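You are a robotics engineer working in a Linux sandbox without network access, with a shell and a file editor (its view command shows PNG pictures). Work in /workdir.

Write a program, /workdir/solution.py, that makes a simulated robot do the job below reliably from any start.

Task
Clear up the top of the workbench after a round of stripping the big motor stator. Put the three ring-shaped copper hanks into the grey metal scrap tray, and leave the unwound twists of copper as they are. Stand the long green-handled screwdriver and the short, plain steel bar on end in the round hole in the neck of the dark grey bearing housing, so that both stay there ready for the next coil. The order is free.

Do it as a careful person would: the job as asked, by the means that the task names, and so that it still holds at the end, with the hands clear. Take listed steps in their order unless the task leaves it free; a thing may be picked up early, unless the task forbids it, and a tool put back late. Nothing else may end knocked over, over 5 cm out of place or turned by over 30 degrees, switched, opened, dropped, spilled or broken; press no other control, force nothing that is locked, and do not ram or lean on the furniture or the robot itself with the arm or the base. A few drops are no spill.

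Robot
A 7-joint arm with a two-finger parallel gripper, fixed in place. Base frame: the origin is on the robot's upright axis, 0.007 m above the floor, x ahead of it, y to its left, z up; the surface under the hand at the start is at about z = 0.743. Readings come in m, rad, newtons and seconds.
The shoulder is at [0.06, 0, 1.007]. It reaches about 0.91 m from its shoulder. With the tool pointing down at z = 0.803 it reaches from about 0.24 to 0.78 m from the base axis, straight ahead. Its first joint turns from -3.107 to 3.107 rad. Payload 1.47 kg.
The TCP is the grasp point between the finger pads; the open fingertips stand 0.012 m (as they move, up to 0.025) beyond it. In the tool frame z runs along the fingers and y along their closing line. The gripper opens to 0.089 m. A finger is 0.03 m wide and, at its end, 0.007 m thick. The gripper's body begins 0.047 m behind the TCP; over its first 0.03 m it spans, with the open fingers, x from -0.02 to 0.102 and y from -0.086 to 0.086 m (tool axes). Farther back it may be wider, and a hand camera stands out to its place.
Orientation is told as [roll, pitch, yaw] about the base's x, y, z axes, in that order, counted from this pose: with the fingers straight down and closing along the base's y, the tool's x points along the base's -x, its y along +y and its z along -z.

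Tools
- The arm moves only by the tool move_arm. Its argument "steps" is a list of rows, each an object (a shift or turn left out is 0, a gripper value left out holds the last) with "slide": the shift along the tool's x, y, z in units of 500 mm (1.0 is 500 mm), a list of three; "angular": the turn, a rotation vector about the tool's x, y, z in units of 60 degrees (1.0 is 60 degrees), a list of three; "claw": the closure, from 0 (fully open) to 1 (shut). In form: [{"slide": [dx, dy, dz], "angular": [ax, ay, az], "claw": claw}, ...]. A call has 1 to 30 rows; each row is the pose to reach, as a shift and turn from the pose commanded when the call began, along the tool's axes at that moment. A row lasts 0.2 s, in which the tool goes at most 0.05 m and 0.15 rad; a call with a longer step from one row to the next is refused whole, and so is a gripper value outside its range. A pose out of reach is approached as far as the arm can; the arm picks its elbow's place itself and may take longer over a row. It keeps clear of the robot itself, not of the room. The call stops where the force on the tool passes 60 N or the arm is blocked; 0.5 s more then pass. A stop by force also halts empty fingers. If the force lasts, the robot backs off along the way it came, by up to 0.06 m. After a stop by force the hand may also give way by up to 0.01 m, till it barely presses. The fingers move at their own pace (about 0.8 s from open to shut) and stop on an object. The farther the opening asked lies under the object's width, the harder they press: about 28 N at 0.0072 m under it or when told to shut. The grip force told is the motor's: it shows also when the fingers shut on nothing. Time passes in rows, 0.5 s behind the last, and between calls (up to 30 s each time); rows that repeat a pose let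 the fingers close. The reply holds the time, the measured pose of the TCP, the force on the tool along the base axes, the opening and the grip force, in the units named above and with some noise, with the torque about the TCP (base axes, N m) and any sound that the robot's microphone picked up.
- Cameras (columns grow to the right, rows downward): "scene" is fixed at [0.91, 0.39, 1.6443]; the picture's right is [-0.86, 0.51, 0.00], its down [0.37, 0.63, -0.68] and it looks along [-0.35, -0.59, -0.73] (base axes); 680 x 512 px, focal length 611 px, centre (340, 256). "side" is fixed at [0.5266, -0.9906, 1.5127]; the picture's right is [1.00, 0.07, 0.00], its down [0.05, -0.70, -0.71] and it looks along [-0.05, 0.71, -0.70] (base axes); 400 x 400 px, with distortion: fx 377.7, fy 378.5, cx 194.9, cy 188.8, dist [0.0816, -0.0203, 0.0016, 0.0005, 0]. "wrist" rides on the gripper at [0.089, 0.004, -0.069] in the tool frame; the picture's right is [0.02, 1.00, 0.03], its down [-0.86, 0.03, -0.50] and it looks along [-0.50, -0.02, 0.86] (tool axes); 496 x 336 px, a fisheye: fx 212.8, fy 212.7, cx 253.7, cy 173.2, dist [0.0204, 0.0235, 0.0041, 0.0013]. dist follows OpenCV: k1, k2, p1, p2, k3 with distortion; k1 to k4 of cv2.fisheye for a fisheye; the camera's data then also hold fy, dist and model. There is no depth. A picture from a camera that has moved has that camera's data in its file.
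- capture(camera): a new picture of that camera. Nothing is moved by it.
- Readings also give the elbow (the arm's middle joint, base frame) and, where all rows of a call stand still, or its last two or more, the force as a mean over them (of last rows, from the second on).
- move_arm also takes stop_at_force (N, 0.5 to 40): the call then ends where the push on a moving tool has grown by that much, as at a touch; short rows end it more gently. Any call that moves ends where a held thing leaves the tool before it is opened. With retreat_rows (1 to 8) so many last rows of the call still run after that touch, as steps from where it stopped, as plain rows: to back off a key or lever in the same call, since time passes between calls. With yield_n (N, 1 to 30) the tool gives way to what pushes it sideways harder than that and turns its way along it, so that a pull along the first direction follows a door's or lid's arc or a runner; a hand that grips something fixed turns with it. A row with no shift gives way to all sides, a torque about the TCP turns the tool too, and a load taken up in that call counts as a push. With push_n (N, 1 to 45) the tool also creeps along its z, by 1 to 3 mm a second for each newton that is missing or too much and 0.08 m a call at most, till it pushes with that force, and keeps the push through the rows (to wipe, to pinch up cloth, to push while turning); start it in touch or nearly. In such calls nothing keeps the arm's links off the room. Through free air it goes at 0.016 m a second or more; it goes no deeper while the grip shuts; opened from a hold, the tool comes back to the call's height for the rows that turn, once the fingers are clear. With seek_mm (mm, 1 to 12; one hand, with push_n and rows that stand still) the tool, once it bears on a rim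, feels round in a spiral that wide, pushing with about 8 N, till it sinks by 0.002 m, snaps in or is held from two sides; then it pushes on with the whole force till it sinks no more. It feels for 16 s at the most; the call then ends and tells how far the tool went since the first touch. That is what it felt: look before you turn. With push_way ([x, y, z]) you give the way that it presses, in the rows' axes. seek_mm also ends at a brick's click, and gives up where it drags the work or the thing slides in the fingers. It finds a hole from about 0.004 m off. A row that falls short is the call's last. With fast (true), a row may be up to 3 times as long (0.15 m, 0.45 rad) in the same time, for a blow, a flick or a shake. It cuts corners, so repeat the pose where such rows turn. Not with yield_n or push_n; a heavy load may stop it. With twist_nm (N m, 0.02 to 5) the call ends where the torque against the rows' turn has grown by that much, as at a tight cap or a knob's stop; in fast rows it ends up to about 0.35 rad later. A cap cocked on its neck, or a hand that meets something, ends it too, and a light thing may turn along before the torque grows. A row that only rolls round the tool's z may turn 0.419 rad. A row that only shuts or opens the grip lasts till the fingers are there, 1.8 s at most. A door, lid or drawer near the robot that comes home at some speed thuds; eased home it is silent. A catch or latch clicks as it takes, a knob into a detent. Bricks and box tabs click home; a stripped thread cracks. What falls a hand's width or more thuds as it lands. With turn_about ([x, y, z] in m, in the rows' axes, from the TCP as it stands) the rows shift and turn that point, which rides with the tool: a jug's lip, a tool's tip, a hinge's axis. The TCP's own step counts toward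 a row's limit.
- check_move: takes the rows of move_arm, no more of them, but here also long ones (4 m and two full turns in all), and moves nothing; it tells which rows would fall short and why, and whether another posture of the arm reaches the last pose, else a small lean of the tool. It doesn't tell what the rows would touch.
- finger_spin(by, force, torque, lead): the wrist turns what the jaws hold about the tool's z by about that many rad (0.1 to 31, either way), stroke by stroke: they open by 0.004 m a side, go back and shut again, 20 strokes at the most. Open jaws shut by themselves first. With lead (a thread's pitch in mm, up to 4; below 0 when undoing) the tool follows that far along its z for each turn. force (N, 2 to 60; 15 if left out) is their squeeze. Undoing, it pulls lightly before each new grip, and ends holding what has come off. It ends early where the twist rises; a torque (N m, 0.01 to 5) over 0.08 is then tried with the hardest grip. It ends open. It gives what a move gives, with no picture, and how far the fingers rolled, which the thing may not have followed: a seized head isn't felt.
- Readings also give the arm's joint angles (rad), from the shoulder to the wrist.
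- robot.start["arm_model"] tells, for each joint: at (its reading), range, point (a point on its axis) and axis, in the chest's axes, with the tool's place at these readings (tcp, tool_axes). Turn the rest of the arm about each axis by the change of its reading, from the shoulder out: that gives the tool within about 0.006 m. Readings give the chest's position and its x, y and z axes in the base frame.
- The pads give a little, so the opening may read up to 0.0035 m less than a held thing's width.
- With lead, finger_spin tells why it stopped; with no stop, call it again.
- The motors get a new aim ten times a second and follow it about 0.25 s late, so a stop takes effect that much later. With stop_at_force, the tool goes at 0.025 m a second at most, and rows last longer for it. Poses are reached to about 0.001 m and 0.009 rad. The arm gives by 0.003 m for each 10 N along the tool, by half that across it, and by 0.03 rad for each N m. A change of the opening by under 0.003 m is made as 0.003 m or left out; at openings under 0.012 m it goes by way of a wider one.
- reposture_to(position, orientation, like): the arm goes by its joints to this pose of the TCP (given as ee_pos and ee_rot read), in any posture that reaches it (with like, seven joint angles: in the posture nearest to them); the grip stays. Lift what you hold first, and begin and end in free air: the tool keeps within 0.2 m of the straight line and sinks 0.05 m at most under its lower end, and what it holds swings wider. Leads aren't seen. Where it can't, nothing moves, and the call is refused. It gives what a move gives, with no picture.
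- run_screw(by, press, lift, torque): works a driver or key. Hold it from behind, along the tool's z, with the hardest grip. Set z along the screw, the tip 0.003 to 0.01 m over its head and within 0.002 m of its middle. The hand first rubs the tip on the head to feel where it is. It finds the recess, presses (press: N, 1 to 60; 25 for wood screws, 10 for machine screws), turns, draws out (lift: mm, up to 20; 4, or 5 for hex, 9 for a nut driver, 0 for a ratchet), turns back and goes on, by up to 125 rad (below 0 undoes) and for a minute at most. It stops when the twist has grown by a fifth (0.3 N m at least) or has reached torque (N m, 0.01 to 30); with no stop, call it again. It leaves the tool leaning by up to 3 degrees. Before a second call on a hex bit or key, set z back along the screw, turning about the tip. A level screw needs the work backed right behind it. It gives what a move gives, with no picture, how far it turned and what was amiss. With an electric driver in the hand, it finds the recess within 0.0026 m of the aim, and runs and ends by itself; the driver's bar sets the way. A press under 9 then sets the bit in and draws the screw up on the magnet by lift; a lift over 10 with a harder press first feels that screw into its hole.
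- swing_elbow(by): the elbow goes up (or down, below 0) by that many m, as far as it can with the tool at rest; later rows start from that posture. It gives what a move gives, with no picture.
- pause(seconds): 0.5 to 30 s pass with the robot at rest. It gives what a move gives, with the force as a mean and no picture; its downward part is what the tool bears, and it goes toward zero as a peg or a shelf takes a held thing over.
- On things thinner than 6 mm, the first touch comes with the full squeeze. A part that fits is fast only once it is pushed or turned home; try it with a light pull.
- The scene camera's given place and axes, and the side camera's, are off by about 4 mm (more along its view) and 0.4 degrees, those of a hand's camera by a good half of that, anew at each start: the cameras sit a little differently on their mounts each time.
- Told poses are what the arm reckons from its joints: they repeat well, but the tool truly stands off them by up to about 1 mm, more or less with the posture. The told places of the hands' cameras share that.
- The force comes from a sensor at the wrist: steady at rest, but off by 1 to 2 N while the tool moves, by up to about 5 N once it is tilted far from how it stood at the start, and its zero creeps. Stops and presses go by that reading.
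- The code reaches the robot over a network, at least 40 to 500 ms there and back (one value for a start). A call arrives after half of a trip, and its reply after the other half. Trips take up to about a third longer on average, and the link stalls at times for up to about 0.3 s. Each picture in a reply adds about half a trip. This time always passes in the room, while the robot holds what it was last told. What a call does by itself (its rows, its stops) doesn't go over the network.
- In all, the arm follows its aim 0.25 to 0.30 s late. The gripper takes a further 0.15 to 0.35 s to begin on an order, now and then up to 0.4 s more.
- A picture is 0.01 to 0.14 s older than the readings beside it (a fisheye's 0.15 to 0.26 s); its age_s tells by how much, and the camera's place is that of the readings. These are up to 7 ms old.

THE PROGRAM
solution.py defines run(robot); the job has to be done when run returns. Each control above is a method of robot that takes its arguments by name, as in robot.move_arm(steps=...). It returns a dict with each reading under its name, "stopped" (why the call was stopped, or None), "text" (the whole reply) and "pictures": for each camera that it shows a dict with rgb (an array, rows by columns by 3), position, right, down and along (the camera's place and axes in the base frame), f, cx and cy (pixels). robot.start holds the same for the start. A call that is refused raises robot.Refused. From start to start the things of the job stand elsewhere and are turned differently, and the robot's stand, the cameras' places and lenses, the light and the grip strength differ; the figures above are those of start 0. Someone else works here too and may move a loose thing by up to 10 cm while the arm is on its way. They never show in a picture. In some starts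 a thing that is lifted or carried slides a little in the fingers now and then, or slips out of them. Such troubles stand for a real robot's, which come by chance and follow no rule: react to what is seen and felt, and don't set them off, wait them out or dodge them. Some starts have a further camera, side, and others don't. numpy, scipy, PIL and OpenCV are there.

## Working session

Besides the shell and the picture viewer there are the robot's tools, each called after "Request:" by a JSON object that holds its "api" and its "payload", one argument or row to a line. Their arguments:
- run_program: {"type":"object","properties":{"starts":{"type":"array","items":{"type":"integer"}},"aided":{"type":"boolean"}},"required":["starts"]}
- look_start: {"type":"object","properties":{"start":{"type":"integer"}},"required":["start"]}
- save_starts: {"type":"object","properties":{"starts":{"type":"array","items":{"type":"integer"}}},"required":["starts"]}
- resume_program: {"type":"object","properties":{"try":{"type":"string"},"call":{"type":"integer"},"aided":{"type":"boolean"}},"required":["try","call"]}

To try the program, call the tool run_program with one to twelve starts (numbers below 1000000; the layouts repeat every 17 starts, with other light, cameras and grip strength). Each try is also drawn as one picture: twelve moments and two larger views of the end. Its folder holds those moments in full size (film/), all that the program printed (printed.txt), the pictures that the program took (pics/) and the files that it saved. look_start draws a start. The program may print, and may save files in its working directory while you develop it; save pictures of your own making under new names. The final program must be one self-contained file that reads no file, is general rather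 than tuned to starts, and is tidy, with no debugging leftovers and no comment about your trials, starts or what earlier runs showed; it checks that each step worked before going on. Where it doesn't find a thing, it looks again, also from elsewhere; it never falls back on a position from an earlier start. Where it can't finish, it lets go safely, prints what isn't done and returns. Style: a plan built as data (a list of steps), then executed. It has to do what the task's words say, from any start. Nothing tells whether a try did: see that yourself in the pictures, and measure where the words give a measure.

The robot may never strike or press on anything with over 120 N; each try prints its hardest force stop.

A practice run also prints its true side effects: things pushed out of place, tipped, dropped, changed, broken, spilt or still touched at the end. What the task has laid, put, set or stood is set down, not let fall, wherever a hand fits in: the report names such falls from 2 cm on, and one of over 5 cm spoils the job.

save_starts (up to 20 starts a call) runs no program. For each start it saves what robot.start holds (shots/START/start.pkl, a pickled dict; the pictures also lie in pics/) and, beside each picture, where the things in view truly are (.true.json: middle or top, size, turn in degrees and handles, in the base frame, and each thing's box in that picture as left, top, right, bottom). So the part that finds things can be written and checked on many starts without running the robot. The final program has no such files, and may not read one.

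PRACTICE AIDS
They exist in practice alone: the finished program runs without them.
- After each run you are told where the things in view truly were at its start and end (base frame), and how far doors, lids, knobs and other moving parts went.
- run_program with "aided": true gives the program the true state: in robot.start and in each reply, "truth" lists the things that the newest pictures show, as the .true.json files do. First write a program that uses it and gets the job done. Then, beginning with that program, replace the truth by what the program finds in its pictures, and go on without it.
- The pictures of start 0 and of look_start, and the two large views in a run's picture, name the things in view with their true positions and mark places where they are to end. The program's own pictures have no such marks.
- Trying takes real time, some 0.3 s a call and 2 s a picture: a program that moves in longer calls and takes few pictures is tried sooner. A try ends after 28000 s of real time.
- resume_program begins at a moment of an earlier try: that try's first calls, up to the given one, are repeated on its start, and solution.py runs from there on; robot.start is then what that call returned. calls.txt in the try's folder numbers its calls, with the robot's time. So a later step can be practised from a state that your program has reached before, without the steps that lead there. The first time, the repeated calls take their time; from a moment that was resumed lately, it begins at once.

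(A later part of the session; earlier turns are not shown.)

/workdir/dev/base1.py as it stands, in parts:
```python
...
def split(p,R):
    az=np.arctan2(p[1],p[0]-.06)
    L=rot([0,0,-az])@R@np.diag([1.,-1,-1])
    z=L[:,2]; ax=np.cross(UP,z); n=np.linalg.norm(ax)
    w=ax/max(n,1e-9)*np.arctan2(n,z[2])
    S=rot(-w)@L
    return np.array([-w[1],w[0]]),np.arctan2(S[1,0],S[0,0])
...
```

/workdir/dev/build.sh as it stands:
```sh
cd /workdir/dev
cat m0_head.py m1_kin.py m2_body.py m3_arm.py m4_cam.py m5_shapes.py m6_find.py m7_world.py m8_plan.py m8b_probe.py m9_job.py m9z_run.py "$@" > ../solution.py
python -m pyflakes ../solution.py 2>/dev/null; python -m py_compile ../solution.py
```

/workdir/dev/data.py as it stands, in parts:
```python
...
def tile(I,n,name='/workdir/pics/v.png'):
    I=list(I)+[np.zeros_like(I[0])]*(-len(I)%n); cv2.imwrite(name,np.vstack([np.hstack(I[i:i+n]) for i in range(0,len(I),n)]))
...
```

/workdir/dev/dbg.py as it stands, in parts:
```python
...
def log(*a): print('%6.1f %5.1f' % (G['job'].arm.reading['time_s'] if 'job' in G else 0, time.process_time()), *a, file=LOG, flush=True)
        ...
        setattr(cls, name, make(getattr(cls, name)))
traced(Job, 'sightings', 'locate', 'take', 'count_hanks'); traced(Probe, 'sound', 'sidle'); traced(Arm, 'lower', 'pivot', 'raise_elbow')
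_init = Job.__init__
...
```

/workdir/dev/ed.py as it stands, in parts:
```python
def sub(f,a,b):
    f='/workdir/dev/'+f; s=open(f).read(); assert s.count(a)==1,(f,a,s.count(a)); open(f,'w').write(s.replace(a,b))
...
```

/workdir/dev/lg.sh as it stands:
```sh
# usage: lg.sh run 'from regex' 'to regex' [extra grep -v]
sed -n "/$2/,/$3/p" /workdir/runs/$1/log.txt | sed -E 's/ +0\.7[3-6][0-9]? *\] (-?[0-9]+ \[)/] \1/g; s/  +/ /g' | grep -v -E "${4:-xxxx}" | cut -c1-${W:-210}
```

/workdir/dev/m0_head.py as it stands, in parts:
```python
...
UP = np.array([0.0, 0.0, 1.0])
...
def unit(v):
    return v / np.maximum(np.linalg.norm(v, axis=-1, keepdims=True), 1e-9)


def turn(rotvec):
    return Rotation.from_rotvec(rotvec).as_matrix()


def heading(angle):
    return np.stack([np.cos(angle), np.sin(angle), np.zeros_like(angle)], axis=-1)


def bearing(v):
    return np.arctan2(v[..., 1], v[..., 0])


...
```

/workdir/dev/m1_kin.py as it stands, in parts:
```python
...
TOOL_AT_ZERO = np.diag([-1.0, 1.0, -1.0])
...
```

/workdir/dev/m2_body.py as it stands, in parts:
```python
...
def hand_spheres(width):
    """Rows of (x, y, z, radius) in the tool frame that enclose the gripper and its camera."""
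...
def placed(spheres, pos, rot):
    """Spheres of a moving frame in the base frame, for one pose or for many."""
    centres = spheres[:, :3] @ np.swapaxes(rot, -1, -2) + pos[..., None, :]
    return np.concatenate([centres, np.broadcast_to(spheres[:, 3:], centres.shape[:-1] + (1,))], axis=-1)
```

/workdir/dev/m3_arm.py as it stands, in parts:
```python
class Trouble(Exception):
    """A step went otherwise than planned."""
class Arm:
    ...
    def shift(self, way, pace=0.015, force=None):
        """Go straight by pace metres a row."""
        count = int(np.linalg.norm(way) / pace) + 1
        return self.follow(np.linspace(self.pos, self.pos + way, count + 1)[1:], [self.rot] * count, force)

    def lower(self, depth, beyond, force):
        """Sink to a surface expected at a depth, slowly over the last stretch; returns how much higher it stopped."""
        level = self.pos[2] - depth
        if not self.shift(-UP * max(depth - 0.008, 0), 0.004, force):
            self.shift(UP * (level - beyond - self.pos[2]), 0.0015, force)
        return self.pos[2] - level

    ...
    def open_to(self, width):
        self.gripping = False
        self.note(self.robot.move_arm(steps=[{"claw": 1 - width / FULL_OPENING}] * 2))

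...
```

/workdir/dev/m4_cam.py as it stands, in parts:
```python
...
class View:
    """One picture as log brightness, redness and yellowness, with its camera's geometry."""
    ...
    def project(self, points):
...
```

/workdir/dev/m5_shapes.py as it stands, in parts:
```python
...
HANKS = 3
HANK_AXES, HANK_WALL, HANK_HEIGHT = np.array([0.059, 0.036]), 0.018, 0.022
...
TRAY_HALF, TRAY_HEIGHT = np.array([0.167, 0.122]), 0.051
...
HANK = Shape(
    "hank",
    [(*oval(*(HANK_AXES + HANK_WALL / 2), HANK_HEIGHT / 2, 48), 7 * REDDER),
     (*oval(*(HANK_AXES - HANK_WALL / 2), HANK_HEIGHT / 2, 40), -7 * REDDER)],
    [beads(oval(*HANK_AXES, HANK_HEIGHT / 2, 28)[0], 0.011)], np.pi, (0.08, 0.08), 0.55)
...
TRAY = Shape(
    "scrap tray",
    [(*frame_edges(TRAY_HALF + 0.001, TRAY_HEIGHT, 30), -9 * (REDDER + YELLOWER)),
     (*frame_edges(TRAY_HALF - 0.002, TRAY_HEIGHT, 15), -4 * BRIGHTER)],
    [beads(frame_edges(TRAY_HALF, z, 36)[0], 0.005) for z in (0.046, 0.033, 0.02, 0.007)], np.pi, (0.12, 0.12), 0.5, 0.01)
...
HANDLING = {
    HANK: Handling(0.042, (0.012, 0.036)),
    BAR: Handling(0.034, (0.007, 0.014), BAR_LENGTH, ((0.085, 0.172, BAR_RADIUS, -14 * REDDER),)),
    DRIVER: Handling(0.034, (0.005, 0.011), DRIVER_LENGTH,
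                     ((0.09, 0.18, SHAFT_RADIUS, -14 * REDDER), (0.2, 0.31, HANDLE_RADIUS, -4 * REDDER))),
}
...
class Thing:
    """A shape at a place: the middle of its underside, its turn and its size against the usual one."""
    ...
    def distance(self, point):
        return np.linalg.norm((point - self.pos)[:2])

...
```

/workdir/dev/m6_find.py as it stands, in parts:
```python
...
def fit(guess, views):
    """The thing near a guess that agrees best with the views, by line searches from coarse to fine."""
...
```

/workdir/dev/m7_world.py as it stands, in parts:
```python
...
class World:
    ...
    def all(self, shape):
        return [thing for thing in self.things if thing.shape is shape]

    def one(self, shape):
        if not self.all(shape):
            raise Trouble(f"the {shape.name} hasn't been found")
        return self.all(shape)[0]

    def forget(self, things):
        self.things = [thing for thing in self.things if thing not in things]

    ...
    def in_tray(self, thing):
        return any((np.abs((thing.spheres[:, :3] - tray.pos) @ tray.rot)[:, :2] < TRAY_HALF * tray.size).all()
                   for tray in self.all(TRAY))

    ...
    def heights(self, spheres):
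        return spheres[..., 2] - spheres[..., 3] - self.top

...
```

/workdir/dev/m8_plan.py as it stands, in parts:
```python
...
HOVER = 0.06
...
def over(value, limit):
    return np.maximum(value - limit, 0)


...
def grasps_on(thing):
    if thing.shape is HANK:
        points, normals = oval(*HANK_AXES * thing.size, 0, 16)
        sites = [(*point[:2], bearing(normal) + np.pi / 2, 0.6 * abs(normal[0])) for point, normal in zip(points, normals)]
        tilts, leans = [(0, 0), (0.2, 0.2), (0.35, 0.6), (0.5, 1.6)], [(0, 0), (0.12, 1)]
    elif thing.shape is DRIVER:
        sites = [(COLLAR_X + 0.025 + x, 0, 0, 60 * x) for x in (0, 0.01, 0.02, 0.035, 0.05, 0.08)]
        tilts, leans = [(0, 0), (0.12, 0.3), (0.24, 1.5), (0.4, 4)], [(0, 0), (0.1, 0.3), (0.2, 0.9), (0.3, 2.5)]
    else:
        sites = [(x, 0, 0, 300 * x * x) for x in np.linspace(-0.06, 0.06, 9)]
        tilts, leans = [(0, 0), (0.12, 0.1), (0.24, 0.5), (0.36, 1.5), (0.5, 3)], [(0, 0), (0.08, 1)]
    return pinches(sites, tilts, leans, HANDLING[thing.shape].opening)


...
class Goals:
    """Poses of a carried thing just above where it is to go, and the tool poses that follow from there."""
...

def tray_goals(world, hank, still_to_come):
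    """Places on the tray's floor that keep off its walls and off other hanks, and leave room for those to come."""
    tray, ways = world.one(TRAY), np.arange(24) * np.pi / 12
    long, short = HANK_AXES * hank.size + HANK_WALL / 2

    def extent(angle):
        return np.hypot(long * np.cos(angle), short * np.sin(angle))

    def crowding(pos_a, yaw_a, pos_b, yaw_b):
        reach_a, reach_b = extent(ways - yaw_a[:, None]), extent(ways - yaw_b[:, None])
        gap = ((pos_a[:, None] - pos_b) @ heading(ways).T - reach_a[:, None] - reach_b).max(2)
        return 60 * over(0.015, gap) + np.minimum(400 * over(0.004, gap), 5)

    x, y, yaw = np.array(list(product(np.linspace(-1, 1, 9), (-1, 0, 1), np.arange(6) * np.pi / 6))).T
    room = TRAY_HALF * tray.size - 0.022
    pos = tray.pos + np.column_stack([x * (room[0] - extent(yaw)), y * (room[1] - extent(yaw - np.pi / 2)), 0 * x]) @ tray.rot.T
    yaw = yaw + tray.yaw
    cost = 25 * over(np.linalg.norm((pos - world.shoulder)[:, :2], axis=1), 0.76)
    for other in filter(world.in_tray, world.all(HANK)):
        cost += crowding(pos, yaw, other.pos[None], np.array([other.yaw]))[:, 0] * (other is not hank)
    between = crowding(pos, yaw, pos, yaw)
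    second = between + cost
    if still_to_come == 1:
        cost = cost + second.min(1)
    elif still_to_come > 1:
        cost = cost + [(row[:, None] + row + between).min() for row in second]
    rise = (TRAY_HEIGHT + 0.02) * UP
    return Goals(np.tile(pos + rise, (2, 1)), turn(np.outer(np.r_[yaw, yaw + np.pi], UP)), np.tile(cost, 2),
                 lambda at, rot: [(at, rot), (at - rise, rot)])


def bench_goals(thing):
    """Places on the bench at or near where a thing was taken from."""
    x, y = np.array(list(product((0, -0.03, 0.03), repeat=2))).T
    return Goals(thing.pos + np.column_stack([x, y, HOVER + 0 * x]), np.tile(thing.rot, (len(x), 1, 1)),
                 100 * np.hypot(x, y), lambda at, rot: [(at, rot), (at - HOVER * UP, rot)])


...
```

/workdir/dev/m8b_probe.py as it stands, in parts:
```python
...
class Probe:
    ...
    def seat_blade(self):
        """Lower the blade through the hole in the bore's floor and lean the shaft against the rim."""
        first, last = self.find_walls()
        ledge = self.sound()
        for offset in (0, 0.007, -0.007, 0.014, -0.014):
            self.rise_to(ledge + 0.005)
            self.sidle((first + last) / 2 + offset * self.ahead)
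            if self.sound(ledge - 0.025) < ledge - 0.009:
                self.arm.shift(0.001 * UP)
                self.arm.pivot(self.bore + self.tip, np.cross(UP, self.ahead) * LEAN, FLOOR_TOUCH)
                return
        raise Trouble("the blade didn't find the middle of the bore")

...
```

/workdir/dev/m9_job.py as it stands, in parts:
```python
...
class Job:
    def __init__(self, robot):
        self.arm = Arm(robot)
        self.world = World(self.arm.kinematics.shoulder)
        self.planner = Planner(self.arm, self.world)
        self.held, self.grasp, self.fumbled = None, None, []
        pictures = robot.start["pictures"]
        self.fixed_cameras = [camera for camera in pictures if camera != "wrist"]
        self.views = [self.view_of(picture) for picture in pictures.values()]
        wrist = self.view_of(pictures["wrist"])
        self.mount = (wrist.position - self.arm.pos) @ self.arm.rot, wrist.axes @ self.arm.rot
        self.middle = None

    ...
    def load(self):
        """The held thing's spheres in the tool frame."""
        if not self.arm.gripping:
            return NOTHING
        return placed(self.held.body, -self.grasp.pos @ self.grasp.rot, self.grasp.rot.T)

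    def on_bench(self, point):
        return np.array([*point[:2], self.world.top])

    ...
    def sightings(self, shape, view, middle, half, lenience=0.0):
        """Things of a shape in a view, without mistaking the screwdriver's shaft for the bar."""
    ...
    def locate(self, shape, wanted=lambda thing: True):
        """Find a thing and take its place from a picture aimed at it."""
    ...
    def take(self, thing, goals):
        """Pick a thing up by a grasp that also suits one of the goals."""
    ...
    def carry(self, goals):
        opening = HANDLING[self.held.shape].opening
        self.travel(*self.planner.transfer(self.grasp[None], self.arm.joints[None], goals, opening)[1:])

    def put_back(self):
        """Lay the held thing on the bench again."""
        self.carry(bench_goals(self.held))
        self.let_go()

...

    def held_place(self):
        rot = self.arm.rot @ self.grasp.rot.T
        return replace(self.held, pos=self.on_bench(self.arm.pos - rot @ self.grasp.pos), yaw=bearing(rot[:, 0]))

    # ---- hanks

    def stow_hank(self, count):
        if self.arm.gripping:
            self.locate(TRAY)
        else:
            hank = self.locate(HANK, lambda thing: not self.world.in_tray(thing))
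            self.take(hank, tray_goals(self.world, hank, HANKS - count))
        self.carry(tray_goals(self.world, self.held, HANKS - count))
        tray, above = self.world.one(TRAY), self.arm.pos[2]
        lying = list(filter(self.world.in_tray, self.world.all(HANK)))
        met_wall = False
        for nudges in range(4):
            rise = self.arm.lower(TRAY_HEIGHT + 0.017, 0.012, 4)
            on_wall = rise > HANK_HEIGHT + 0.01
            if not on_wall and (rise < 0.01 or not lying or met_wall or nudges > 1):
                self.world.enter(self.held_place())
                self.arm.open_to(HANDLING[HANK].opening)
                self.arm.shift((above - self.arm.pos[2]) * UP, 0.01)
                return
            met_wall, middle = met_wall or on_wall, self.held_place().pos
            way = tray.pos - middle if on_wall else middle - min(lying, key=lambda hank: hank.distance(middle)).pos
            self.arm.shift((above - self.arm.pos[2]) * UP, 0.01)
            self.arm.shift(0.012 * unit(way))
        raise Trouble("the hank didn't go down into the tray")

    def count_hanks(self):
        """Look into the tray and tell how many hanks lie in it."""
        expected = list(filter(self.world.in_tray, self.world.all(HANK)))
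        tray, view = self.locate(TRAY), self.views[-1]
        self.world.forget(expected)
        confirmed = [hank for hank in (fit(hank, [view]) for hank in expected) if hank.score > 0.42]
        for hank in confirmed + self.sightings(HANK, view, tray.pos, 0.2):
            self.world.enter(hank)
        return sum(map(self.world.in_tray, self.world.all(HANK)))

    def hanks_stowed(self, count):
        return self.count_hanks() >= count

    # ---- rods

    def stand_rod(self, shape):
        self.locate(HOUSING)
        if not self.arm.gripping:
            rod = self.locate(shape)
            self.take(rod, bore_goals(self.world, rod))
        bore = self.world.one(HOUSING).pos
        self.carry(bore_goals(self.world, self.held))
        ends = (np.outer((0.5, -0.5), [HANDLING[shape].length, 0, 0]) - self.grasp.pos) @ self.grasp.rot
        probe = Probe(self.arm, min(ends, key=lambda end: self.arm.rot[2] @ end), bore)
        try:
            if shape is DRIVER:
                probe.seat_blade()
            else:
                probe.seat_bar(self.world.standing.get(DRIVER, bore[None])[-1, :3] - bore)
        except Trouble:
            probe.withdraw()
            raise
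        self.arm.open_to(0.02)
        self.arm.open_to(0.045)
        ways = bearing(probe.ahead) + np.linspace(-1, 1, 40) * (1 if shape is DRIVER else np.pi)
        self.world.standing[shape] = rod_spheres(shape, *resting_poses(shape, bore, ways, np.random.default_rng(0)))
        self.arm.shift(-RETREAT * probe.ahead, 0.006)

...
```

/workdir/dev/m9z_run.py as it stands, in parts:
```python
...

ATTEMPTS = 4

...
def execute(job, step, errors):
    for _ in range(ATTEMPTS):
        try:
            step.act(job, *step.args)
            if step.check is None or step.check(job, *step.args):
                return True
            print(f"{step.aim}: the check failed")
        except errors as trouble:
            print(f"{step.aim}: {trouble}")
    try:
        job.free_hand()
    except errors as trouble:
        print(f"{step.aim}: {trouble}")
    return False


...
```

View /workdir/runs/021_start6/film.png

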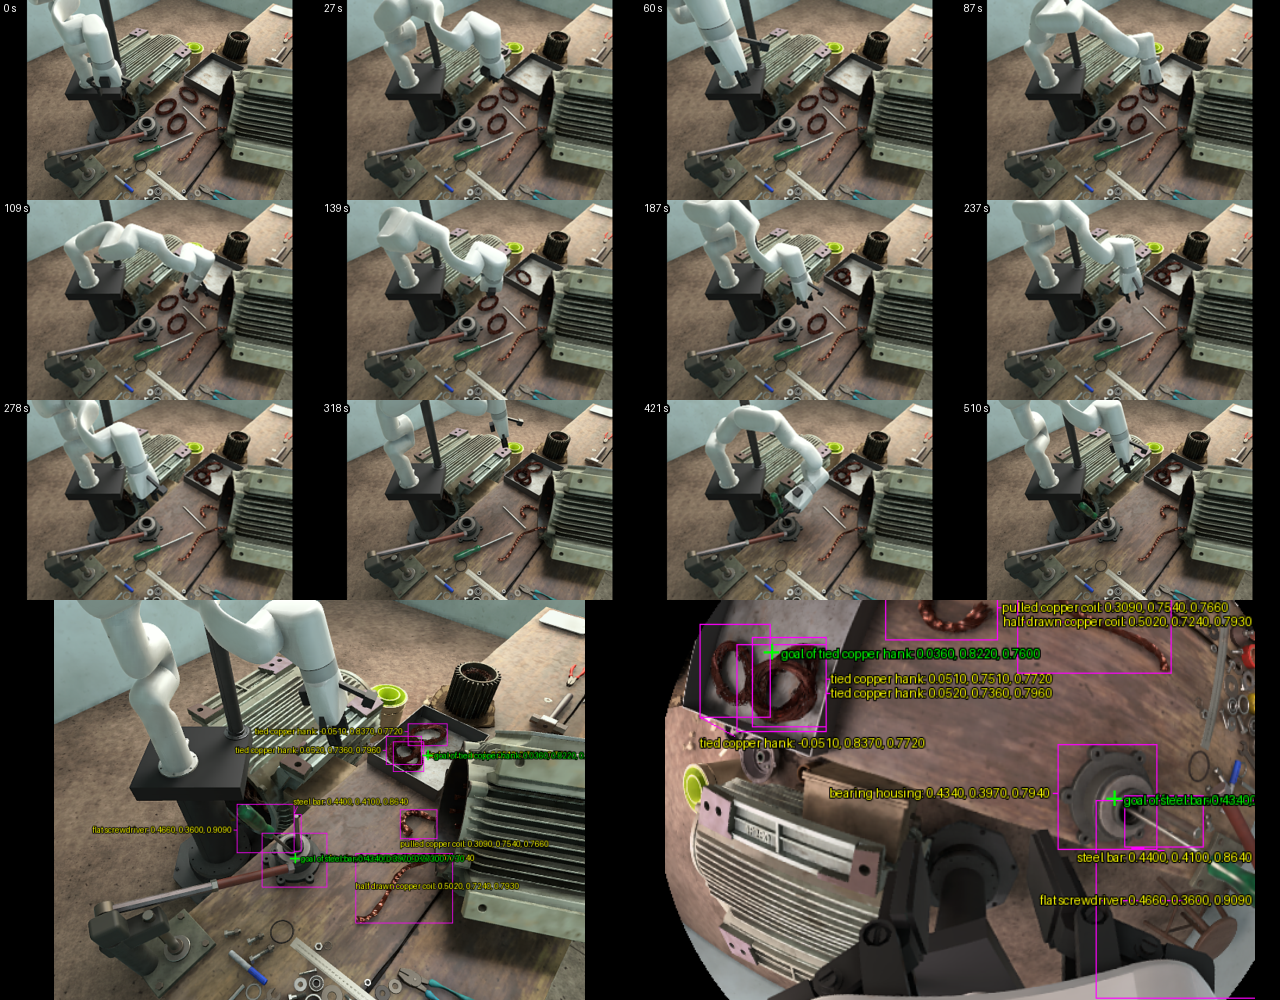

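```bash
cd /workdir/dev; python - <<'E'
from ed import *
sub('m8b_probe.py','< ledge - 0.009','< ledge - 0.006')
sub('m8_plan.py','[(0, 0), (0.2, 0.2), (0.35, 0.6), (0.5, 1.6)], [(0, 0), (0.12, 1)]','[(0, 0), (0.2, 0.2), (0.35, 0.6), (0.5, 1.4), (0.7, 3)], [(0, 0), (0.12, 1)]')
between('m8_plan.py','def tray_goals(','def bench_goals','''def tray_goals(world, hank, still_to_come):
    """Places on the tray's floor that keep off its walls and off other hanks, and leave room for those to come."""
    tray, ways = world.one(TRAY), np.arange(24) * np.pi / 12
    long, short = HANK_AXES * hank.size + HANK_WALL / 2

    def extent(angle):
        return np.hypot(long * np.cos(angle), short * np.sin(angle))

    def crowding(pos_a, yaw_a, pos_b, yaw_b):
        reach_a, reach_b = extent(ways - yaw_a[:, None]), extent(ways - yaw_b[:, None])
        gap = ((pos_a[:, None] - pos_b) @ heading(ways).T - reach_a[:, None] - reach_b).max(2)
        return 60 * over(0.014, gap) + np.minimum(600 * over(0.006, gap), 8)

    x, y, yaw = np.array(list(product(np.linspace(-1, 1, 11), np.linspace(-1, 1, 5), np.arange(6) * np.pi / 6))).T
    room = TRAY_HALF * tray.size - 0.02 - np.column_stack([extent(yaw), extent(yaw - np.pi / 2)])
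    pos, yaw = tray.pos + (np.column_stack([x, y]) * room) @ tray.rot.T[:2], yaw + tray.yaw
    cost = 500 * over(np.linalg.norm((pos - world.shoulder)[:, :2], axis=1), 0.77) ** 2
    for other in filter(world.in_tray, world.all(HANK)):
        cost += crowding(pos, yaw, other.pos[None], np.array([other.yaw]))[:, 0] * (other is not hank)
    between = crowding(pos, yaw, pos, yaw)
    second = between + cost
    if still_to_come == 1:
        cost = cost + second.min(1)
    elif still_to_come > 1:
        cost = cost + [(row[:, None] + row + between).min() for row in second]
    rise = (TRAY_HEIGHT + 0.02) * UP
    return Goals(np.tile(pos + rise, (2, 1)), turn(np.outer(np.r_[yaw, yaw + np.pi], UP)), np.tile(cost, 2),
                 lambda at, rot: [(at, rot), (at - rise, rot)])


''')
sub('m9_job.py',"self.held, self.grasp, self.fumbled = None, None, []","self.held, self.grasp, self.fumbled, self.laid = None, None, [], []")
between('m9_job.py','    def put_back(','    # ---- rods','''    def held_place(self):
        rot = self.arm.rot @ self.grasp.rot.T
        return replace(self.held, pos=self.on_bench(self.arm.pos - rot @ self.grasp.pos), yaw=bearing(rot[:, 0]))

    def let_go(self, rise):
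        """Note where the held thing lies now, open and rise."""
        self.world.things.append(self.held_place())
        opening, self.held = HANDLING[self.held.shape].opening, None
        self.arm.open_to(opening)
        self.arm.shift(rise * UP, 0.01)

    def put_back(self):
        """Lay the held thing on the bench again."""
        self.carry(bench_goals(self.held))
        self.arm.lower(self.world.heights(placed(self.load, self.arm.pos, self.arm.rot)).min(), 0.02, 4)
        self.let_go(HOVER)

    def recover(self):
        """After a slip, take the thing to lie under the hand until it has been seen again."""
        if self.held and not self.arm.gripping:
            self.let_go(0.03)

    # ---- hanks

    def unstowed(self, hank):
        return not self.world.in_tray(hank) or all(hank.distance(place) > 0.03 for place in self.laid)

    def stow_hank(self, count):
        if self.arm.gripping:
            self.locate(TRAY)
        else:
            hank = self.locate(HANK, self.unstowed)
            self.take(hank, tray_goals(self.world, hank, HANKS - count))
        self.carry(tray_goals(self.world, self.held, HANKS - count))
        tray, above = self.world.one(TRAY), self.arm.pos[2]
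        lying = list(filter(self.world.in_tray, self.world.all(HANK)))
        met_wall = False
        for nudges in range(4):
            rise = self.arm.lower(TRAY_HEIGHT + 0.017, 0.012, 4)
            on_wall, middle = rise > HANK_HEIGHT + 0.01, self.held_place().pos
            if not on_wall and (rise < 0.01 or not lying or met_wall or nudges > 1):
                self.laid.append(middle)
                return self.let_go(above - self.arm.pos[2])
            met_wall = met_wall or on_wall
            way = tray.pos - middle if on_wall else middle - min(lying, key=lambda hank: hank.distance(middle)).pos
            self.arm.shift((above - self.arm.pos[2]) * UP, 0.01)
            self.arm.shift(0.012 * unit(way))
        raise Trouble("the hank didn't go down into the tray")

    def hanks_stowed(self, count):
        """Look whether so many hanks lie in the tray."""
        expected = list(filter(self.world.in_tray, self.world.all(HANK)))
        tray, view = self.locate(TRAY), self.views[-1]
        seen = [hank for hank in (fit(hank, [view]) for hank in expected) if hank.score > 0.42]
        seen += [hank for hank in self.sightings(HANK, view, tray.pos, 0.2)
                 if self.world.in_tray(hank) and all(hank.distance(other.pos) > 0.03 for other in seen)]
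        self.world.forget(expected)
        self.world.things += seen
        return sum(map(self.world.in_tray, seen)) >= count

''')
sub('m9_job.py',"        self.arm.open_to(0.02)\n","        self.held = None\n        self.arm.open_to(0.02)\n")
sub('m9z_run.py','''        try:
            step.act(job, *step.args)''','''        try:
            job.recover()
            step.act(job, *step.args)''')
sub('m9z_run.py','ATTEMPTS = 4','ATTEMPTS = 6')
sub('dbg.py',"'count_hanks'","'hanks_stowed'")
E
sh build.sh dbg.py
```

```text
(no output)
```

Request:
{"api": "run_program", "payload": {
  "starts": [6,3,7,8,9,10],
  "aided": true
}}

```text
start 6: the program ran to its end; ended at 402 s after 158 calls; force stops 0; side effects: none; picture: runs/022_start6/film.png
truly, at the start (base frame, m): tied copper hank middle [0.198, 0.637, 0.769], turned -144.0 degrees; copper scrap tray top [0.036, 0.822, 0.76], turned -42.0 degrees; tied copper hank middle [0.288, 0.499, 0.769], turned -49.0 degrees; tied copper hank middle [0.403, 0.555, 0.769], turned -33.0 degrees; flat screwdriver middle [0.526, 0.489, 0.769], turned 115.0 degrees; steel bar middle [0.36, 0.651, 0.763], turned 36.0 degrees; press lever middle [0.605, 0.228, 0.937], turned to -0.0 degrees (shut 0.0, open 100.0); bearing housing middle [0.434, 0.397, 0.794], turned -53.0 degrees; press ram middle [0.665, 0.15, 0.859], slid to -0.0 (shut 0.0, open 0.038); bolt and nut middle [0.627, 0.264, 0.765], turned -79.0 degrees; bolt and nut middle [0.641, 0.318, 0.765], turned -64.0 degrees; rubber sealing ring middle [0.623, 0.375, 0.759], turned -42.0 degrees; bolt and nut middle [0.673, 0.335, 0.766], turned -59.0 degrees; marker pen middle [0.702, 0.306, 0.765], turned -127.0 degrees; hex nut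 middle [0.659, 0.458, 0.762], turned -31.0 degrees; 21 mm shim ring middle [0.656, 0.479, 0.759], turned 15.0 degrees
truly, at the end (base frame, m): tied copper hank middle [0.055, 0.73, 0.772], turned -44.0 degrees; copper scrap tray top [0.036, 0.822, 0.76], turned -42.0 degrees; tied copper hank middle [-0.055, 0.836, 0.772], turned 109.0 degrees; tied copper hank middle [0.129, 0.808, 0.772], turned -74.0 degrees; flat screwdriver middle [0.465, 0.359, 0.909], turned 131.0 degrees; bearing housing bore top [0.434, 0.397, 0.773], turned -53.0 degrees; steel bar middle [0.441, 0.409, 0.864], turned 30.0 degrees; bearing housing middle [0.434, 0.397, 0.794], turned -53.0 degrees; pulled copper coil middle [0.309, 0.754, 0.766]; half drawn copper coil middle [0.502, 0.724, 0.793]
truly, parts that move: press lever turns from 0 (shut) to 100 (open) degrees: -0 at the start, -0 to -0 on the way, -0 at the end; press ram slides from 0 (shut) to 38 (open) mm: -0 at the start, -0 to -0 on the way, -0 at the end
All done.
t=402 pics=27 cpu=21 top=0.7578

start 3: the program ran to its end; ended at 340 s after 165 calls; force stops 0; side effects: none; picture: runs/022_start3/film.png
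truly, at the start (base frame, m): tied copper hank middle [0.609, 0.384, 0.755], turned -176.0 degrees; copper scrap tray top [0.598, 0.646, 0.747], turned -86.0 degrees; tied copper hank middle [0.585, 0.251, 0.755], turned -89.0 degrees; tied copper hank middle [0.718, 0.211, 0.755], turned -95.0 degrees; flat screwdriver middle [0.747, 0.071, 0.756], turned 70.0 degrees; bearing housing bore top [0.618, 0.085, 0.76], turned -84.0 degrees; steel bar middle [0.747, 0.3, 0.75], turned -8.0 degrees; press lever middle [0.629, -0.174, 0.924], turned to -0.0 degrees (shut 0.0, open 100.0); bearing housing middle [0.618, 0.085, 0.781], turned -84.0 degrees
truly, at the end (base frame, m): tied copper hank middle [0.55, 0.553, 0.758], turned 131.0 degrees; copper scrap tray top [0.598, 0.646, 0.747], turned -86.0 degrees; tied copper hank middle [0.55, 0.675, 0.758], turned 33.0 degrees; tied copper hank middle [0.666, 0.581, 0.758], turned -119.0 degrees; flat screwdriver middle [0.62, 0.036, 0.896], turned 89.0 degrees; steel bar middle [0.632, 0.09, 0.851], turned 42.0 degrees; bearing housing middle [0.619, 0.084, 0.781], turned -84.0 degrees; pulled copper coil middle [0.782, 0.41, 0.753]; half drawn copper coil middle [0.9, 0.254, 0.78]; 21 mm shim ring middle [0.774, -0.004, 0.746], turned -118.0 degrees; press lever middle [0.629, -0.174, 0.924], turned to -0.0 degrees (shut 0.0, open 100.0); rubber sealing ring middle [0.743, -0.082, 0.747], turned -87.0 degrees
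truly, parts that move: press lever turns from 0 (shut) to 100 (open) degrees: -0 at the start, -0 to -0 on the way, -0 at the end; press ram slides from 0 (shut) to 38 (open) mm: -0 at the start, -0 to -0 on the way, -0 at the end
All done.
t=340 pics=30 cpu=22 top=0.7448

start 7: the program ran to its end; ended at 367 s after 161 calls; force stops 0; side effects: none; picture: runs/022_start7/film.png
truly, at the start (base frame, m): tied copper hank middle [0.24, 0.411, 0.763], turned 174.0 degrees; copper scrap tray top [0.276, 0.658, 0.755], turned -84.0 degrees; tied copper hank middle [0.259, 0.269, 0.763], turned -82.0 degrees; tied copper hank middle [0.391, 0.228, 0.763], turned -93.0 degrees; flat screwdriver middle [0.421, 0.093, 0.765], turned 70.0 degrees; bearing housing bore top [0.285, 0.094, 0.768], turned -103.0 degrees; steel bar middle [0.404, 0.315, 0.758], turned -6.0 degrees; press lever middle [0.305, -0.163, 0.932], turned to -0.0 degrees (shut 0.0, open 100.0); bearing housing middle [0.285, 0.094, 0.789], turned -103.0 degrees; rubber sealing ring middle [0.423, -0.051, 0.756], turned -114.0 degrees; bolt and nut middle [0.427, -0.128, 0.779], turned 86.0 degrees; 21 mm shim ring middle [0.506, -0.002, 0.754], turned -123.0 degrees; bolt and nut middle [0.293, -0.105, 0.772], turned 71.0 degrees; bolt and nut middle [0.391, -0.12, 0.761], turned -106.0 degrees; hex bolt middle [0.523, -0.08, 0.758], turned 61.0 degrees; hex nut middle [0.502, -0.104, 0.757], turned -80.0 degrees
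truly, at the end (base frame, m): tied copper hank middle [0.276, 0.603, 0.766], turned -167.0 degrees; copper scrap tray top [0.276, 0.658, 0.755], turned -84.0 degrees; tied copper hank middle [0.219, 0.732, 0.766], turned 63.0 degrees; tied copper hank middle [0.329, 0.732, 0.766], turned 65.0 degrees; flat screwdriver middle [0.294, 0.047, 0.905], turned 99.0 degrees; bearing housing bore top [0.284, 0.094, 0.768], turned -103.0 degrees; steel bar middle [0.27, 0.095, 0.859], turned 46.0 degrees; pulled copper coil middle [0.434, 0.426, 0.762]; bearing housing middle [0.284, 0.094, 0.789], turned -103.0 degrees; burnt copper coil middle [0.611, 0.528, 0.976]; half drawn copper coil middle [0.558, 0.275, 0.789]; copper scrap tray middle [0.276, 0.658, 0.779], turned -84.0 degrees; burnt copper coil middle [0.597, 0.556, 0.914]; burnt copper coil middle [0.597, 0.547, 0.876]; motor stator middle [0.673, 0.454, 0.962], turned -55.0 degrees; burnt copper coil middle [0.608, 0.528, 0.845]
truly, parts that move: press lever turns from 0 (shut) to 100 (open) degrees: -0 at the start, -0 to -0 on the way, -0 at the end; press ram slides from 0 (shut) to 38 (open) mm: -0 at the start, -0 to -0 on the way, -0 at the end
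All done.
t=367 pics=27 cpu=20 top=0.7536

start 8: the program ran to its end; ended at 450 s after 226 calls; force stops 0; side effects: none; picture: runs/022_start8/film.png
truly, at the start (base frame, m): tied copper hank middle [0.57, 0.306, 0.757], turned -178.0 degrees; copper scrap tray top [0.617, 0.548, 0.748], turned -89.0 degrees; tied copper hank middle [0.533, 0.172, 0.757], turned -91.0 degrees; tied copper hank middle [0.673, 0.105, 0.757], turned -98.0 degrees; flat screwdriver middle [0.716, -0.027, 0.757], turned 65.0 degrees; bearing housing bore top [0.574, -0.025, 0.761], turned -99.0 degrees; steel bar middle [0.717, 0.196, 0.751], turned -11.0 degrees; press lever middle [0.58, -0.273, 0.925], turned to -0.0 degrees (shut 0.0, open 100.0); bearing housing middle [0.574, -0.025, 0.782], turned -99.0 degrees; bolt and nut middle [0.631, -0.23, 0.754], turned -115.0 degrees; rubber sealing ring middle [0.699, -0.185, 0.748], turned -89.0 degrees; bolt and nut middle [0.669, -0.237, 0.753], turned -110.0 degrees; press ram middle [0.564, -0.37, 0.847], slid to -0.0 (shut 0.0, open 0.038); bolt and nut middle [0.704, -0.249, 0.754], turned -106.0 degrees; hex nut middle [0.78, -0.147, 0.75], turned -45.0 degrees; marker pen middle [0.703, -0.289, 0.753], turned -173.0 degrees
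truly, at the end (base frame, m): tied copper hank middle [0.567, 0.472, 0.76], turned -87.0 degrees; copper scrap tray top [0.617, 0.548, 0.748], turned -89.0 degrees; tied copper hank middle [0.566, 0.62, 0.76], turned 60.0 degrees; tied copper hank middle [0.667, 0.529, 0.76], turned 57.0 degrees; flat screwdriver middle [0.563, -0.073, 0.897], turned 73.0 degrees; bearing housing bore top [0.574, -0.026, 0.761], turned -99.0 degrees; steel bar middle [0.589, -0.022, 0.852], turned 89.0 degrees; pulled copper coil middle [0.756, 0.304, 0.754]; burnt copper coil middle [0.941, 0.391, 0.969]; burnt copper coil middle [0.972, 0.349, 1.005]; half drawn copper coil middle [0.867, 0.144, 0.781]; burnt copper coil middle [0.929, 0.421, 0.906]; bearing housing middle [0.574, -0.026, 0.782], turned -99.0 degrees; copper scrap tray middle [0.617, 0.548, 0.774], turned -89.0 degrees; burnt copper coil middle [0.929, 0.412, 0.869]; motor stator middle [0.996, 0.312, 0.954], turned -59.0 degrees
truly, parts that move: press lever turns from 0 (shut) to 100 (open) degrees: -0 at the start, -0 to -0 on the way, -0 at the end; press ram slides from 0 (shut) to 38 (open) mm: -0 at the start, -0 to -0 on the way, -0 at the end
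put hank 1 of 3 into the tray: the fingers didn't close on the hank
put hank 1 of 3 into the tray: the fingers didn't close on the hank
put hank 1 of 3 into the tray: the hank isn't where it was
put hank 3 of 3 into the tray: it has left the fingers
stand the steel bar in the housing: it has left the fingers
All done.
t=450 pics=38 cpu=25 top=0.7464

start 9: the program ran to its end; ended at 363 s after 175 calls; force stops 0; side effects: none; picture: runs/022_start9/film.png
truly, at the start (base frame, m): tied copper hank middle [0.553, 0.242, 0.768], turned -175.0 degrees; copper scrap tray top [0.561, 0.492, 0.759], turned -93.0 degrees; tied copper hank middle [0.518, 0.086, 0.768], turned -106.0 degrees; tied copper hank middle [0.628, 0.041, 0.768], turned -90.0 degrees; flat screwdriver middle [0.655, -0.098, 0.768], turned 66.0 degrees; bearing housing bore top [0.526, -0.083, 0.772], turned -80.0 degrees; steel bar middle [0.671, 0.132, 0.762], turned -15.0 degrees
truly, at the end (base frame, m): tied copper hank middle [0.51, 0.391, 0.771], turned -158.0 degrees; copper scrap tray top [0.561, 0.492, 0.759], turned -93.0 degrees; tied copper hank middle [0.521, 0.559, 0.771], turned -3.0 degrees; tied copper hank middle [0.622, 0.469, 0.771], turned -92.0 degrees; flat screwdriver middle [0.507, -0.128, 0.908], turned 69.0 degrees; bearing housing bore top [0.526, -0.083, 0.772], turned -80.0 degrees; steel bar middle [0.539, -0.078, 0.863], turned -17.0 degrees; pulled copper coil middle [0.718, 0.238, 0.765]; bearing housing middle [0.526, -0.083, 0.793], turned -80.0 degrees; half drawn copper coil middle [0.818, 0.07, 0.792]; burnt copper coil middle [0.908, 0.312, 0.979]; copper scrap tray middle [0.561, 0.492, 0.784], turned -93.0 degrees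; burnt copper coil middle [0.899, 0.342, 0.917]; burnt copper coil middle [0.898, 0.334, 0.88]; motor stator middle [0.958, 0.23, 0.965], turned -63.0 degrees; burnt copper coil middle [0.905, 0.312, 0.848]
truly, parts that move: press lever turns from 0 (shut) to 100 (open) degrees: -0 at the start, -0 to -0 on the way, -0 at the end; press ram slides from 0 (shut) to 38 (open) mm: -0 at the start, -0 to -0 on the way, -0 at the end
All done.
t=363 pics=33 cpu=22 top=0.7575

start 10: the program ran to its end; ended at 388 s after 186 calls; force stops 0; side effects: none; picture: runs/022_start10/film.png
truly, at the start (base frame, m): tied copper hank middle [0.712, 0.296, 0.756], turned 14.0 degrees; copper scrap tray top [0.689, 0.541, 0.748], turned -91.0 degrees; tied copper hank middle [0.68, 0.159, 0.756], turned -78.0 degrees; tied copper hank middle [0.783, 0.083, 0.756], turned -77.0 degrees; flat screwdriver middle [0.813, -0.048, 0.757], turned 67.0 degrees; steel bar middle [0.824, 0.184, 0.751], turned -13.0 degrees; bearing housing middle [0.674, -0.04, 0.781], turned -92.0 degrees
truly, at the end (base frame, m): tied copper hank middle [0.629, 0.459, 0.759], turned 58.0 degrees; copper scrap tray top [0.689, 0.541, 0.748], turned -91.0 degrees; tied copper hank middle [0.626, 0.606, 0.759], turned 58.0 degrees; tied copper hank middle [0.74, 0.461, 0.759], turned -37.0 degrees; flat screwdriver middle [0.67, -0.088, 0.896], turned 83.0 degrees; bearing housing bore top [0.674, -0.04, 0.761], turned -92.0 degrees; steel bar middle [0.689, -0.044, 0.851], turned -45.0 degrees; bearing housing middle [0.674, -0.04, 0.781], turned -92.0 degrees; pulled copper coil middle [0.868, 0.29, 0.754]; half drawn copper coil middle [0.972, 0.125, 0.781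]
truly, parts that move: press lever turns from 0 (shut) to 100 (open) degrees: -0 at the start, -0 to -0 on the way, -0 at the end; press ram slides from 0 (shut) to 38 (open) mm: -0 at the start, -0 to -0 on the way, -0 at the end
put hank 1 of 3 into the tray: it has left the fingers
All done.
t=388 pics=29 cpu=21 top=0.7454
```

```bash
cd /workdir; sh dev/lg.sh 022_start8 'STEP put hank 1' 'END' "raise_el|sight" | head -40; grep -h -B2 '!!' runs/022_start{8,10}/log.txt | cut -c1-150; grep -n "12[0-9]\.\|13[0-9]\." runs/021_start6/calls.txt | head -12
```

```text
 73.6 12.2 ==== STEP put hank 1 of 3 into the tray
 77.2 12.3 travel [0.534 0.353 0.902] z [ 0.273 -0.205 -0.94 ] q [ 0.754 0.423 -0.002 1.71 -0.414 0.988 1.743] dq 0.01
 78.3 12.3 PICTURE 10 wrist
 78.3 12.6 locate [hank .] -> <hank [0.575 0.306] -0 [1.028 1.08 ] 0.82>
 80.7 13.2 open_to 0.042 0.042 [0.1, 0.0, -0.1] 
 85.7 13.2 travel [0.636 0.309 0.834] z [-0. -0.199 -0.98 ] q [ 0.55 0.875 -0.001 1.12 -0.178 1.257 -0.954] dq 0.36
 86.7 13.2 PICTURE 11 wrist
 90.1 13.2 lower [0.0600 0.0060 3] -> 0.0158
 92.9 13.2 open_to 0 0.0 [0.1, -0.7, 7.2] 
 94.9 13.2 open_to 0.042 0.042 [-0.1, -0.2, -0.1] 
 96.2 13.2 take [<hank [0.575 0.306] -0 [1.028 1.08 ] 0.82> .] RAISED Trouble("the fingers didn't close on the hank")
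 98.4 13.3 travel [0.577 0.242 0.902] z [-0.086 0.33 -0.94 ] q [ 0.317 0.38 0.002 1.766 0.411 1.012 -1.657] dq 0.70
 99.5 13.3 PICTURE 12 wrist
 99.5 13.6 locate [hank .] -> <hank [0.579 0.316] 171 [1.054 1.079] 0.82>
 101.5 14.2 open_to 0.042 0.042 [0.3, 0.1, -0.3] 
 106.8 14.2 travel [0.532 0.296 0.831] z [ 0. 0. -1.] q [ 0.561 0.447 -0. 1.854 0. 0.84 1.284] dq 0.13
 107.9 14.2 PICTURE 13 wrist
 111.4 14.2 lower [0.0600 0.0060 3] -> 0.0154
 113.8 14.2 open_to 0 0.0 [0.6, -0.6, 7.2] 
 115.8 14.2 open_to 0.042 0.042 [0.7, -0.2, -0.1] 
 117.0 14.2 take [<hank [0.579 0.316] 171 [1.054 1.079] 0.82> .] RAISED Trouble("the fingers didn't close on the hank")
 118.8 14.3 travel [0.539 0.364 0.902] z [ 0.275 -0.202 -0.94 ] q [ 0.764 0.455 -0.002 1.662 -0.409 1.001 1.733] dq 0.03
 119.9 14.3 PICTURE 14 wrist
 119.9 14.6 locate [hank .] -> <hank [0.583 0.32] 178 [1.07 1.078] 0.82>
 121.9 15.2 open_to 0.042 0.042 [-0.2, 0.0, -0.4] 
 126.9 15.2 travel [0.646 0.322 0.834] z [-0.005 -0.199 -0.98 ] q [ 0.559 0.967 -0.001 0.957 -0.17 1.332 -0.936] dq 0.38
 128.0 15.2 PICTURE 15 wrist
 128.0 15.3 take [<hank [0.583 0.32] 178 [1.07 1.078] 0.82> .] RAISED Trouble("the hank isn't where it was")
 130.9 15.3 travel [0.623 0.271 0.902] z [-0.267 0.207 -0.941] q [ 0.34 0.769 0.002 1.113 0.289 1.456 -2.115] dq 0.72
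 132.0 15.3 PICTURE 16 wrist
 132.0 15.6 locate [hank .] -> <hank [0.577 0.319] 179 [1.049 1.079] 0.85>
 134.0 16.2 open_to 0.042 0.042 [-0.2, -0.5, 0.1] 
 136.8 16.2 travel [0.639 0.322 0.834] z [-0.002 -0.199 -0.98 ] q [ 0.565 0.93 -0.001 1.024 -0.173 1.302 -0.941] dq 0.36
 137.8 16.2 PICTURE 17 wrist
 144.0 16.3 lower [0.0600 0.0060 3] -> -0.0007
 146.3 16.3 open_to 0 0.0304 [-0.5, 0.0, 0.2] 
 148.5 16.3 take [<hank [0.577 0.319] 179 [1.049 1.079] 0.85> .] -> None
 153.5 16.4 travel [0.563 0.528 0.845] z [ 0.199 0.004 -0.98 ] q [ 0.851 0.98 -0.001 0.953 -0.166 1.078 -2.243] dq 0.58
 159.7 16.5 lower [0.0680 0.0120 4] -> -0.0001
 161.1 16.5 open_to 0.042 0.042 [-0.2, -0.2, -0.3] 
 234.8  19.8 lower [0.0600 0.0060 3] -> -0.0003
 237.2  19.8 open_to 0 0.0248 [-1.1, -0.5, 1.4] 
 237.2  19.8 !! None stopped in row 8: the held thing left the tool; the commanded pose is now the measured one
--
 385.5  24.2 lower [0.0600 0.0060 3] -> -0.0008
 387.9  24.2 open_to 0 0.0108 [-0.4, -0.5, 0.0] 
 387.9  24.2 !! None stopped in row 7: the held thing left the tool; the commanded pose is now the measured one
--
  83.0  12.9 lower [0.0600 0.0060 3] -> -0.0008
  85.4  12.9 open_to 0 0.0189 [-0.4, 0.8, 0.6] 
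  85.4  12.9 !! None stopped in row 6: the held thing left the tool; the commanded pose is now the measured one
58:58 120.9 s move_arm
59:59 123.6 s move_arm
60:60 130.8 s move_arm
61:61 133.8 s move_arm
62:62 137.6 s move_arm
63:63 139.0 s pause
64:64 139.5 s capture
```

```bash
cd /workdir/dev; cat > rl.py <<'E'
import pickle,glob,json,sys
for f in ['m0_head','m1_kin','m2_body','m3_arm','m4_cam','m5_shapes','m6_find','m7_world','m8_plan','m8b_probe','m9_job']: exec(compile(open(f'/workdir/dev/{f}.py').read(),f,'exec'))
np.set_printoptions(precision=3,suppress=True,linewidth=200)
NAMES={'hank':'tied copper hank','steel bar':'steel bar','screwdriver':'flat screwdriver','bearing housing':'bearing housing','scrap tray':'copper scrap tray','press lever':'press lever'}
def runlog(name): return pickle.load(open(f'/workdir/runs/{name}/log.pkl','rb'))
def view(e):
    o=e['o'];R=Rotation.from_euler('xyz',o['ee_rot']).as_matrix()@TOOL_AT_ZERO
    v=View(e['pic'],placed(np.vstack([hand_spheres(o['width']),e['load']]),np.array(o['ee_pos']),R)); v.rgb=e['pic']['rgb']; return v
def truths(e,name): return [t for t in e['truth'] if t['name']==name]
def cen(t): return np.array(t.get('centre',t.get('top')))
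def rgbat(v,P): return cv2.remap(np.ascontiguousarray(v.rgb[...,::-1]),v.project(P).astype(np.float32),None,cv2.INTER_LINEAR)
def gray(x,lo,hi): return cv2.cvtColor((np.clip(np.nan_to_num((x-lo)/(hi-lo)),0,1)*255).astype(np.uint8),cv2.COLOR_GRAY2BGR)
def heat(x,lo,hi): return cv2.applyColorMap(gray(x,lo,hi),cv2.COLORMAP_TURBO)*np.isfinite(x)[...,None].astype(np.uint8)
def tile(I,n,name='/workdir/pics/v.png'):
    I=list(I)+[np.zeros_like(I[0])]*(-len(I)%n); cv2.imwrite(name,np.vstack([np.hstack(I[i:i+n]) for i in range(0,len(I),n)]))
def dots(im,view,P,col=(0,255,255),k=1):
    for x,y in view.project(P): cv2.circle(im,(int(round((x+.5)*k-.5)),int(round((y+.5)*k-.5))),1 if k>1 else 0,col,-1)
def draw(im,view,thing,col=(0,255,255),k=1): dots(im,view,(thing.shape.points*[*thing.size,1])@thing.rot.T+thing.pos,col,k)
def bgr(v,k=1): return cv2.resize(np.ascontiguousarray(v.rgb[...,::-1]),None,fx=k,fy=k,interpolation=cv2.INTER_CUBIC)
def runs(pat): return sorted(p.split('/')[-2] for p in glob.glob(f'/workdir/runs/{pat}/log.pkl'))
E
python - <<'E'
from rl import *
L=runlog('022_start8');I=[]
for i in (10,11,12,13):
    e=L[i];v=view(e);im=bgr(v)
    t=min(truths(e,'tied copper hank'),key=lambda t:np.linalg.norm(cen(t)[:2]-[.57,.31]));print(t)
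    h=fit(Thing(HANK,np.r_[cen(t)[:2],e['top']],np.radians(t['yaw'])),[v]);print(h.pos,h.size,h.score)
    draw(im,v,h);draw(im,v,Thing(HANK,np.r_[cen(t)[:2],e['top']],np.radians(t['yaw'])),(255,255,0));I.append(cv2.resize(im,None,fx=1.4,fy=1.4))
tile(I,2)
for r in runs('02[0-2]*'):
    S={}
    for e in runlog(r):
        for t in truths(e,'tied copper hank'): S[tuple(t['size'])]=1
    print(r,list(S))
E
```

```text
{'name': 'tied copper hank', 'centre': [0.57, 0.306, 0.757], 'size': [0.141, 0.092, 0.023], 'yaw': -178.0, 'tilt': 0, 'foot_top_z': [0.746, 0.769]}
[0.573 0.306 0.746] [1.018 1.08 ] 0.838976456558077
{'name': 'tied copper hank', 'centre': [0.57, 0.306, 0.757], 'size': [0.141, 0.092, 0.023], 'yaw': -178.0, 'tilt': 0, 'foot_top_z': [0.746, 0.769]}
[0.562 0.308 0.746] [1.055 1.01 ] 0.6131431547499474
{'name': 'tied copper hank', 'centre': [0.581, 0.315, 0.757], 'size': [0.141, 0.092, 0.023], 'yaw': 173.0, 'tilt': 0, 'foot_top_z': [0.746, 0.769]}
[0.585 0.315 0.746] [1.044 1.079] 0.8623927934546749
{'name': 'tied copper hank', 'centre': [0.581, 0.315, 0.757], 'size': [0.141, 0.092, 0.023], 'yaw': 173.0, 'tilt': 0, 'foot_top_z': [0.746, 0.769]}
[0.588 0.315 0.746] [1.069 1.038] 0.695210760764425
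020_start5 [(0.138, 0.09, 0.024)]
021_start0 [(0.14, 0.091, 0.024)]
021_start1 [(0.131, 0.085, 0.02)]
021_start2 [(0.134, 0.088, 0.021)]
021_start3 [(0.141, 0.092, 0.02)]
021_start4 [(0.137, 0.089, 0.021)]
021_start6 [(0.142, 0.092, 0.024)]
022_start10 [(0.128, 0.084, 0.021)]
022_start3 [(0.141, 0.092, 0.02)]
022_start6 [(0.142, 0.092, 0.024)]
022_start7 [(0.133, 0.087, 0.021)]
022_start8 [(0.141, 0.092, 0.023)]
022_start9 [(0.141, 0.092, 0.022)]
```

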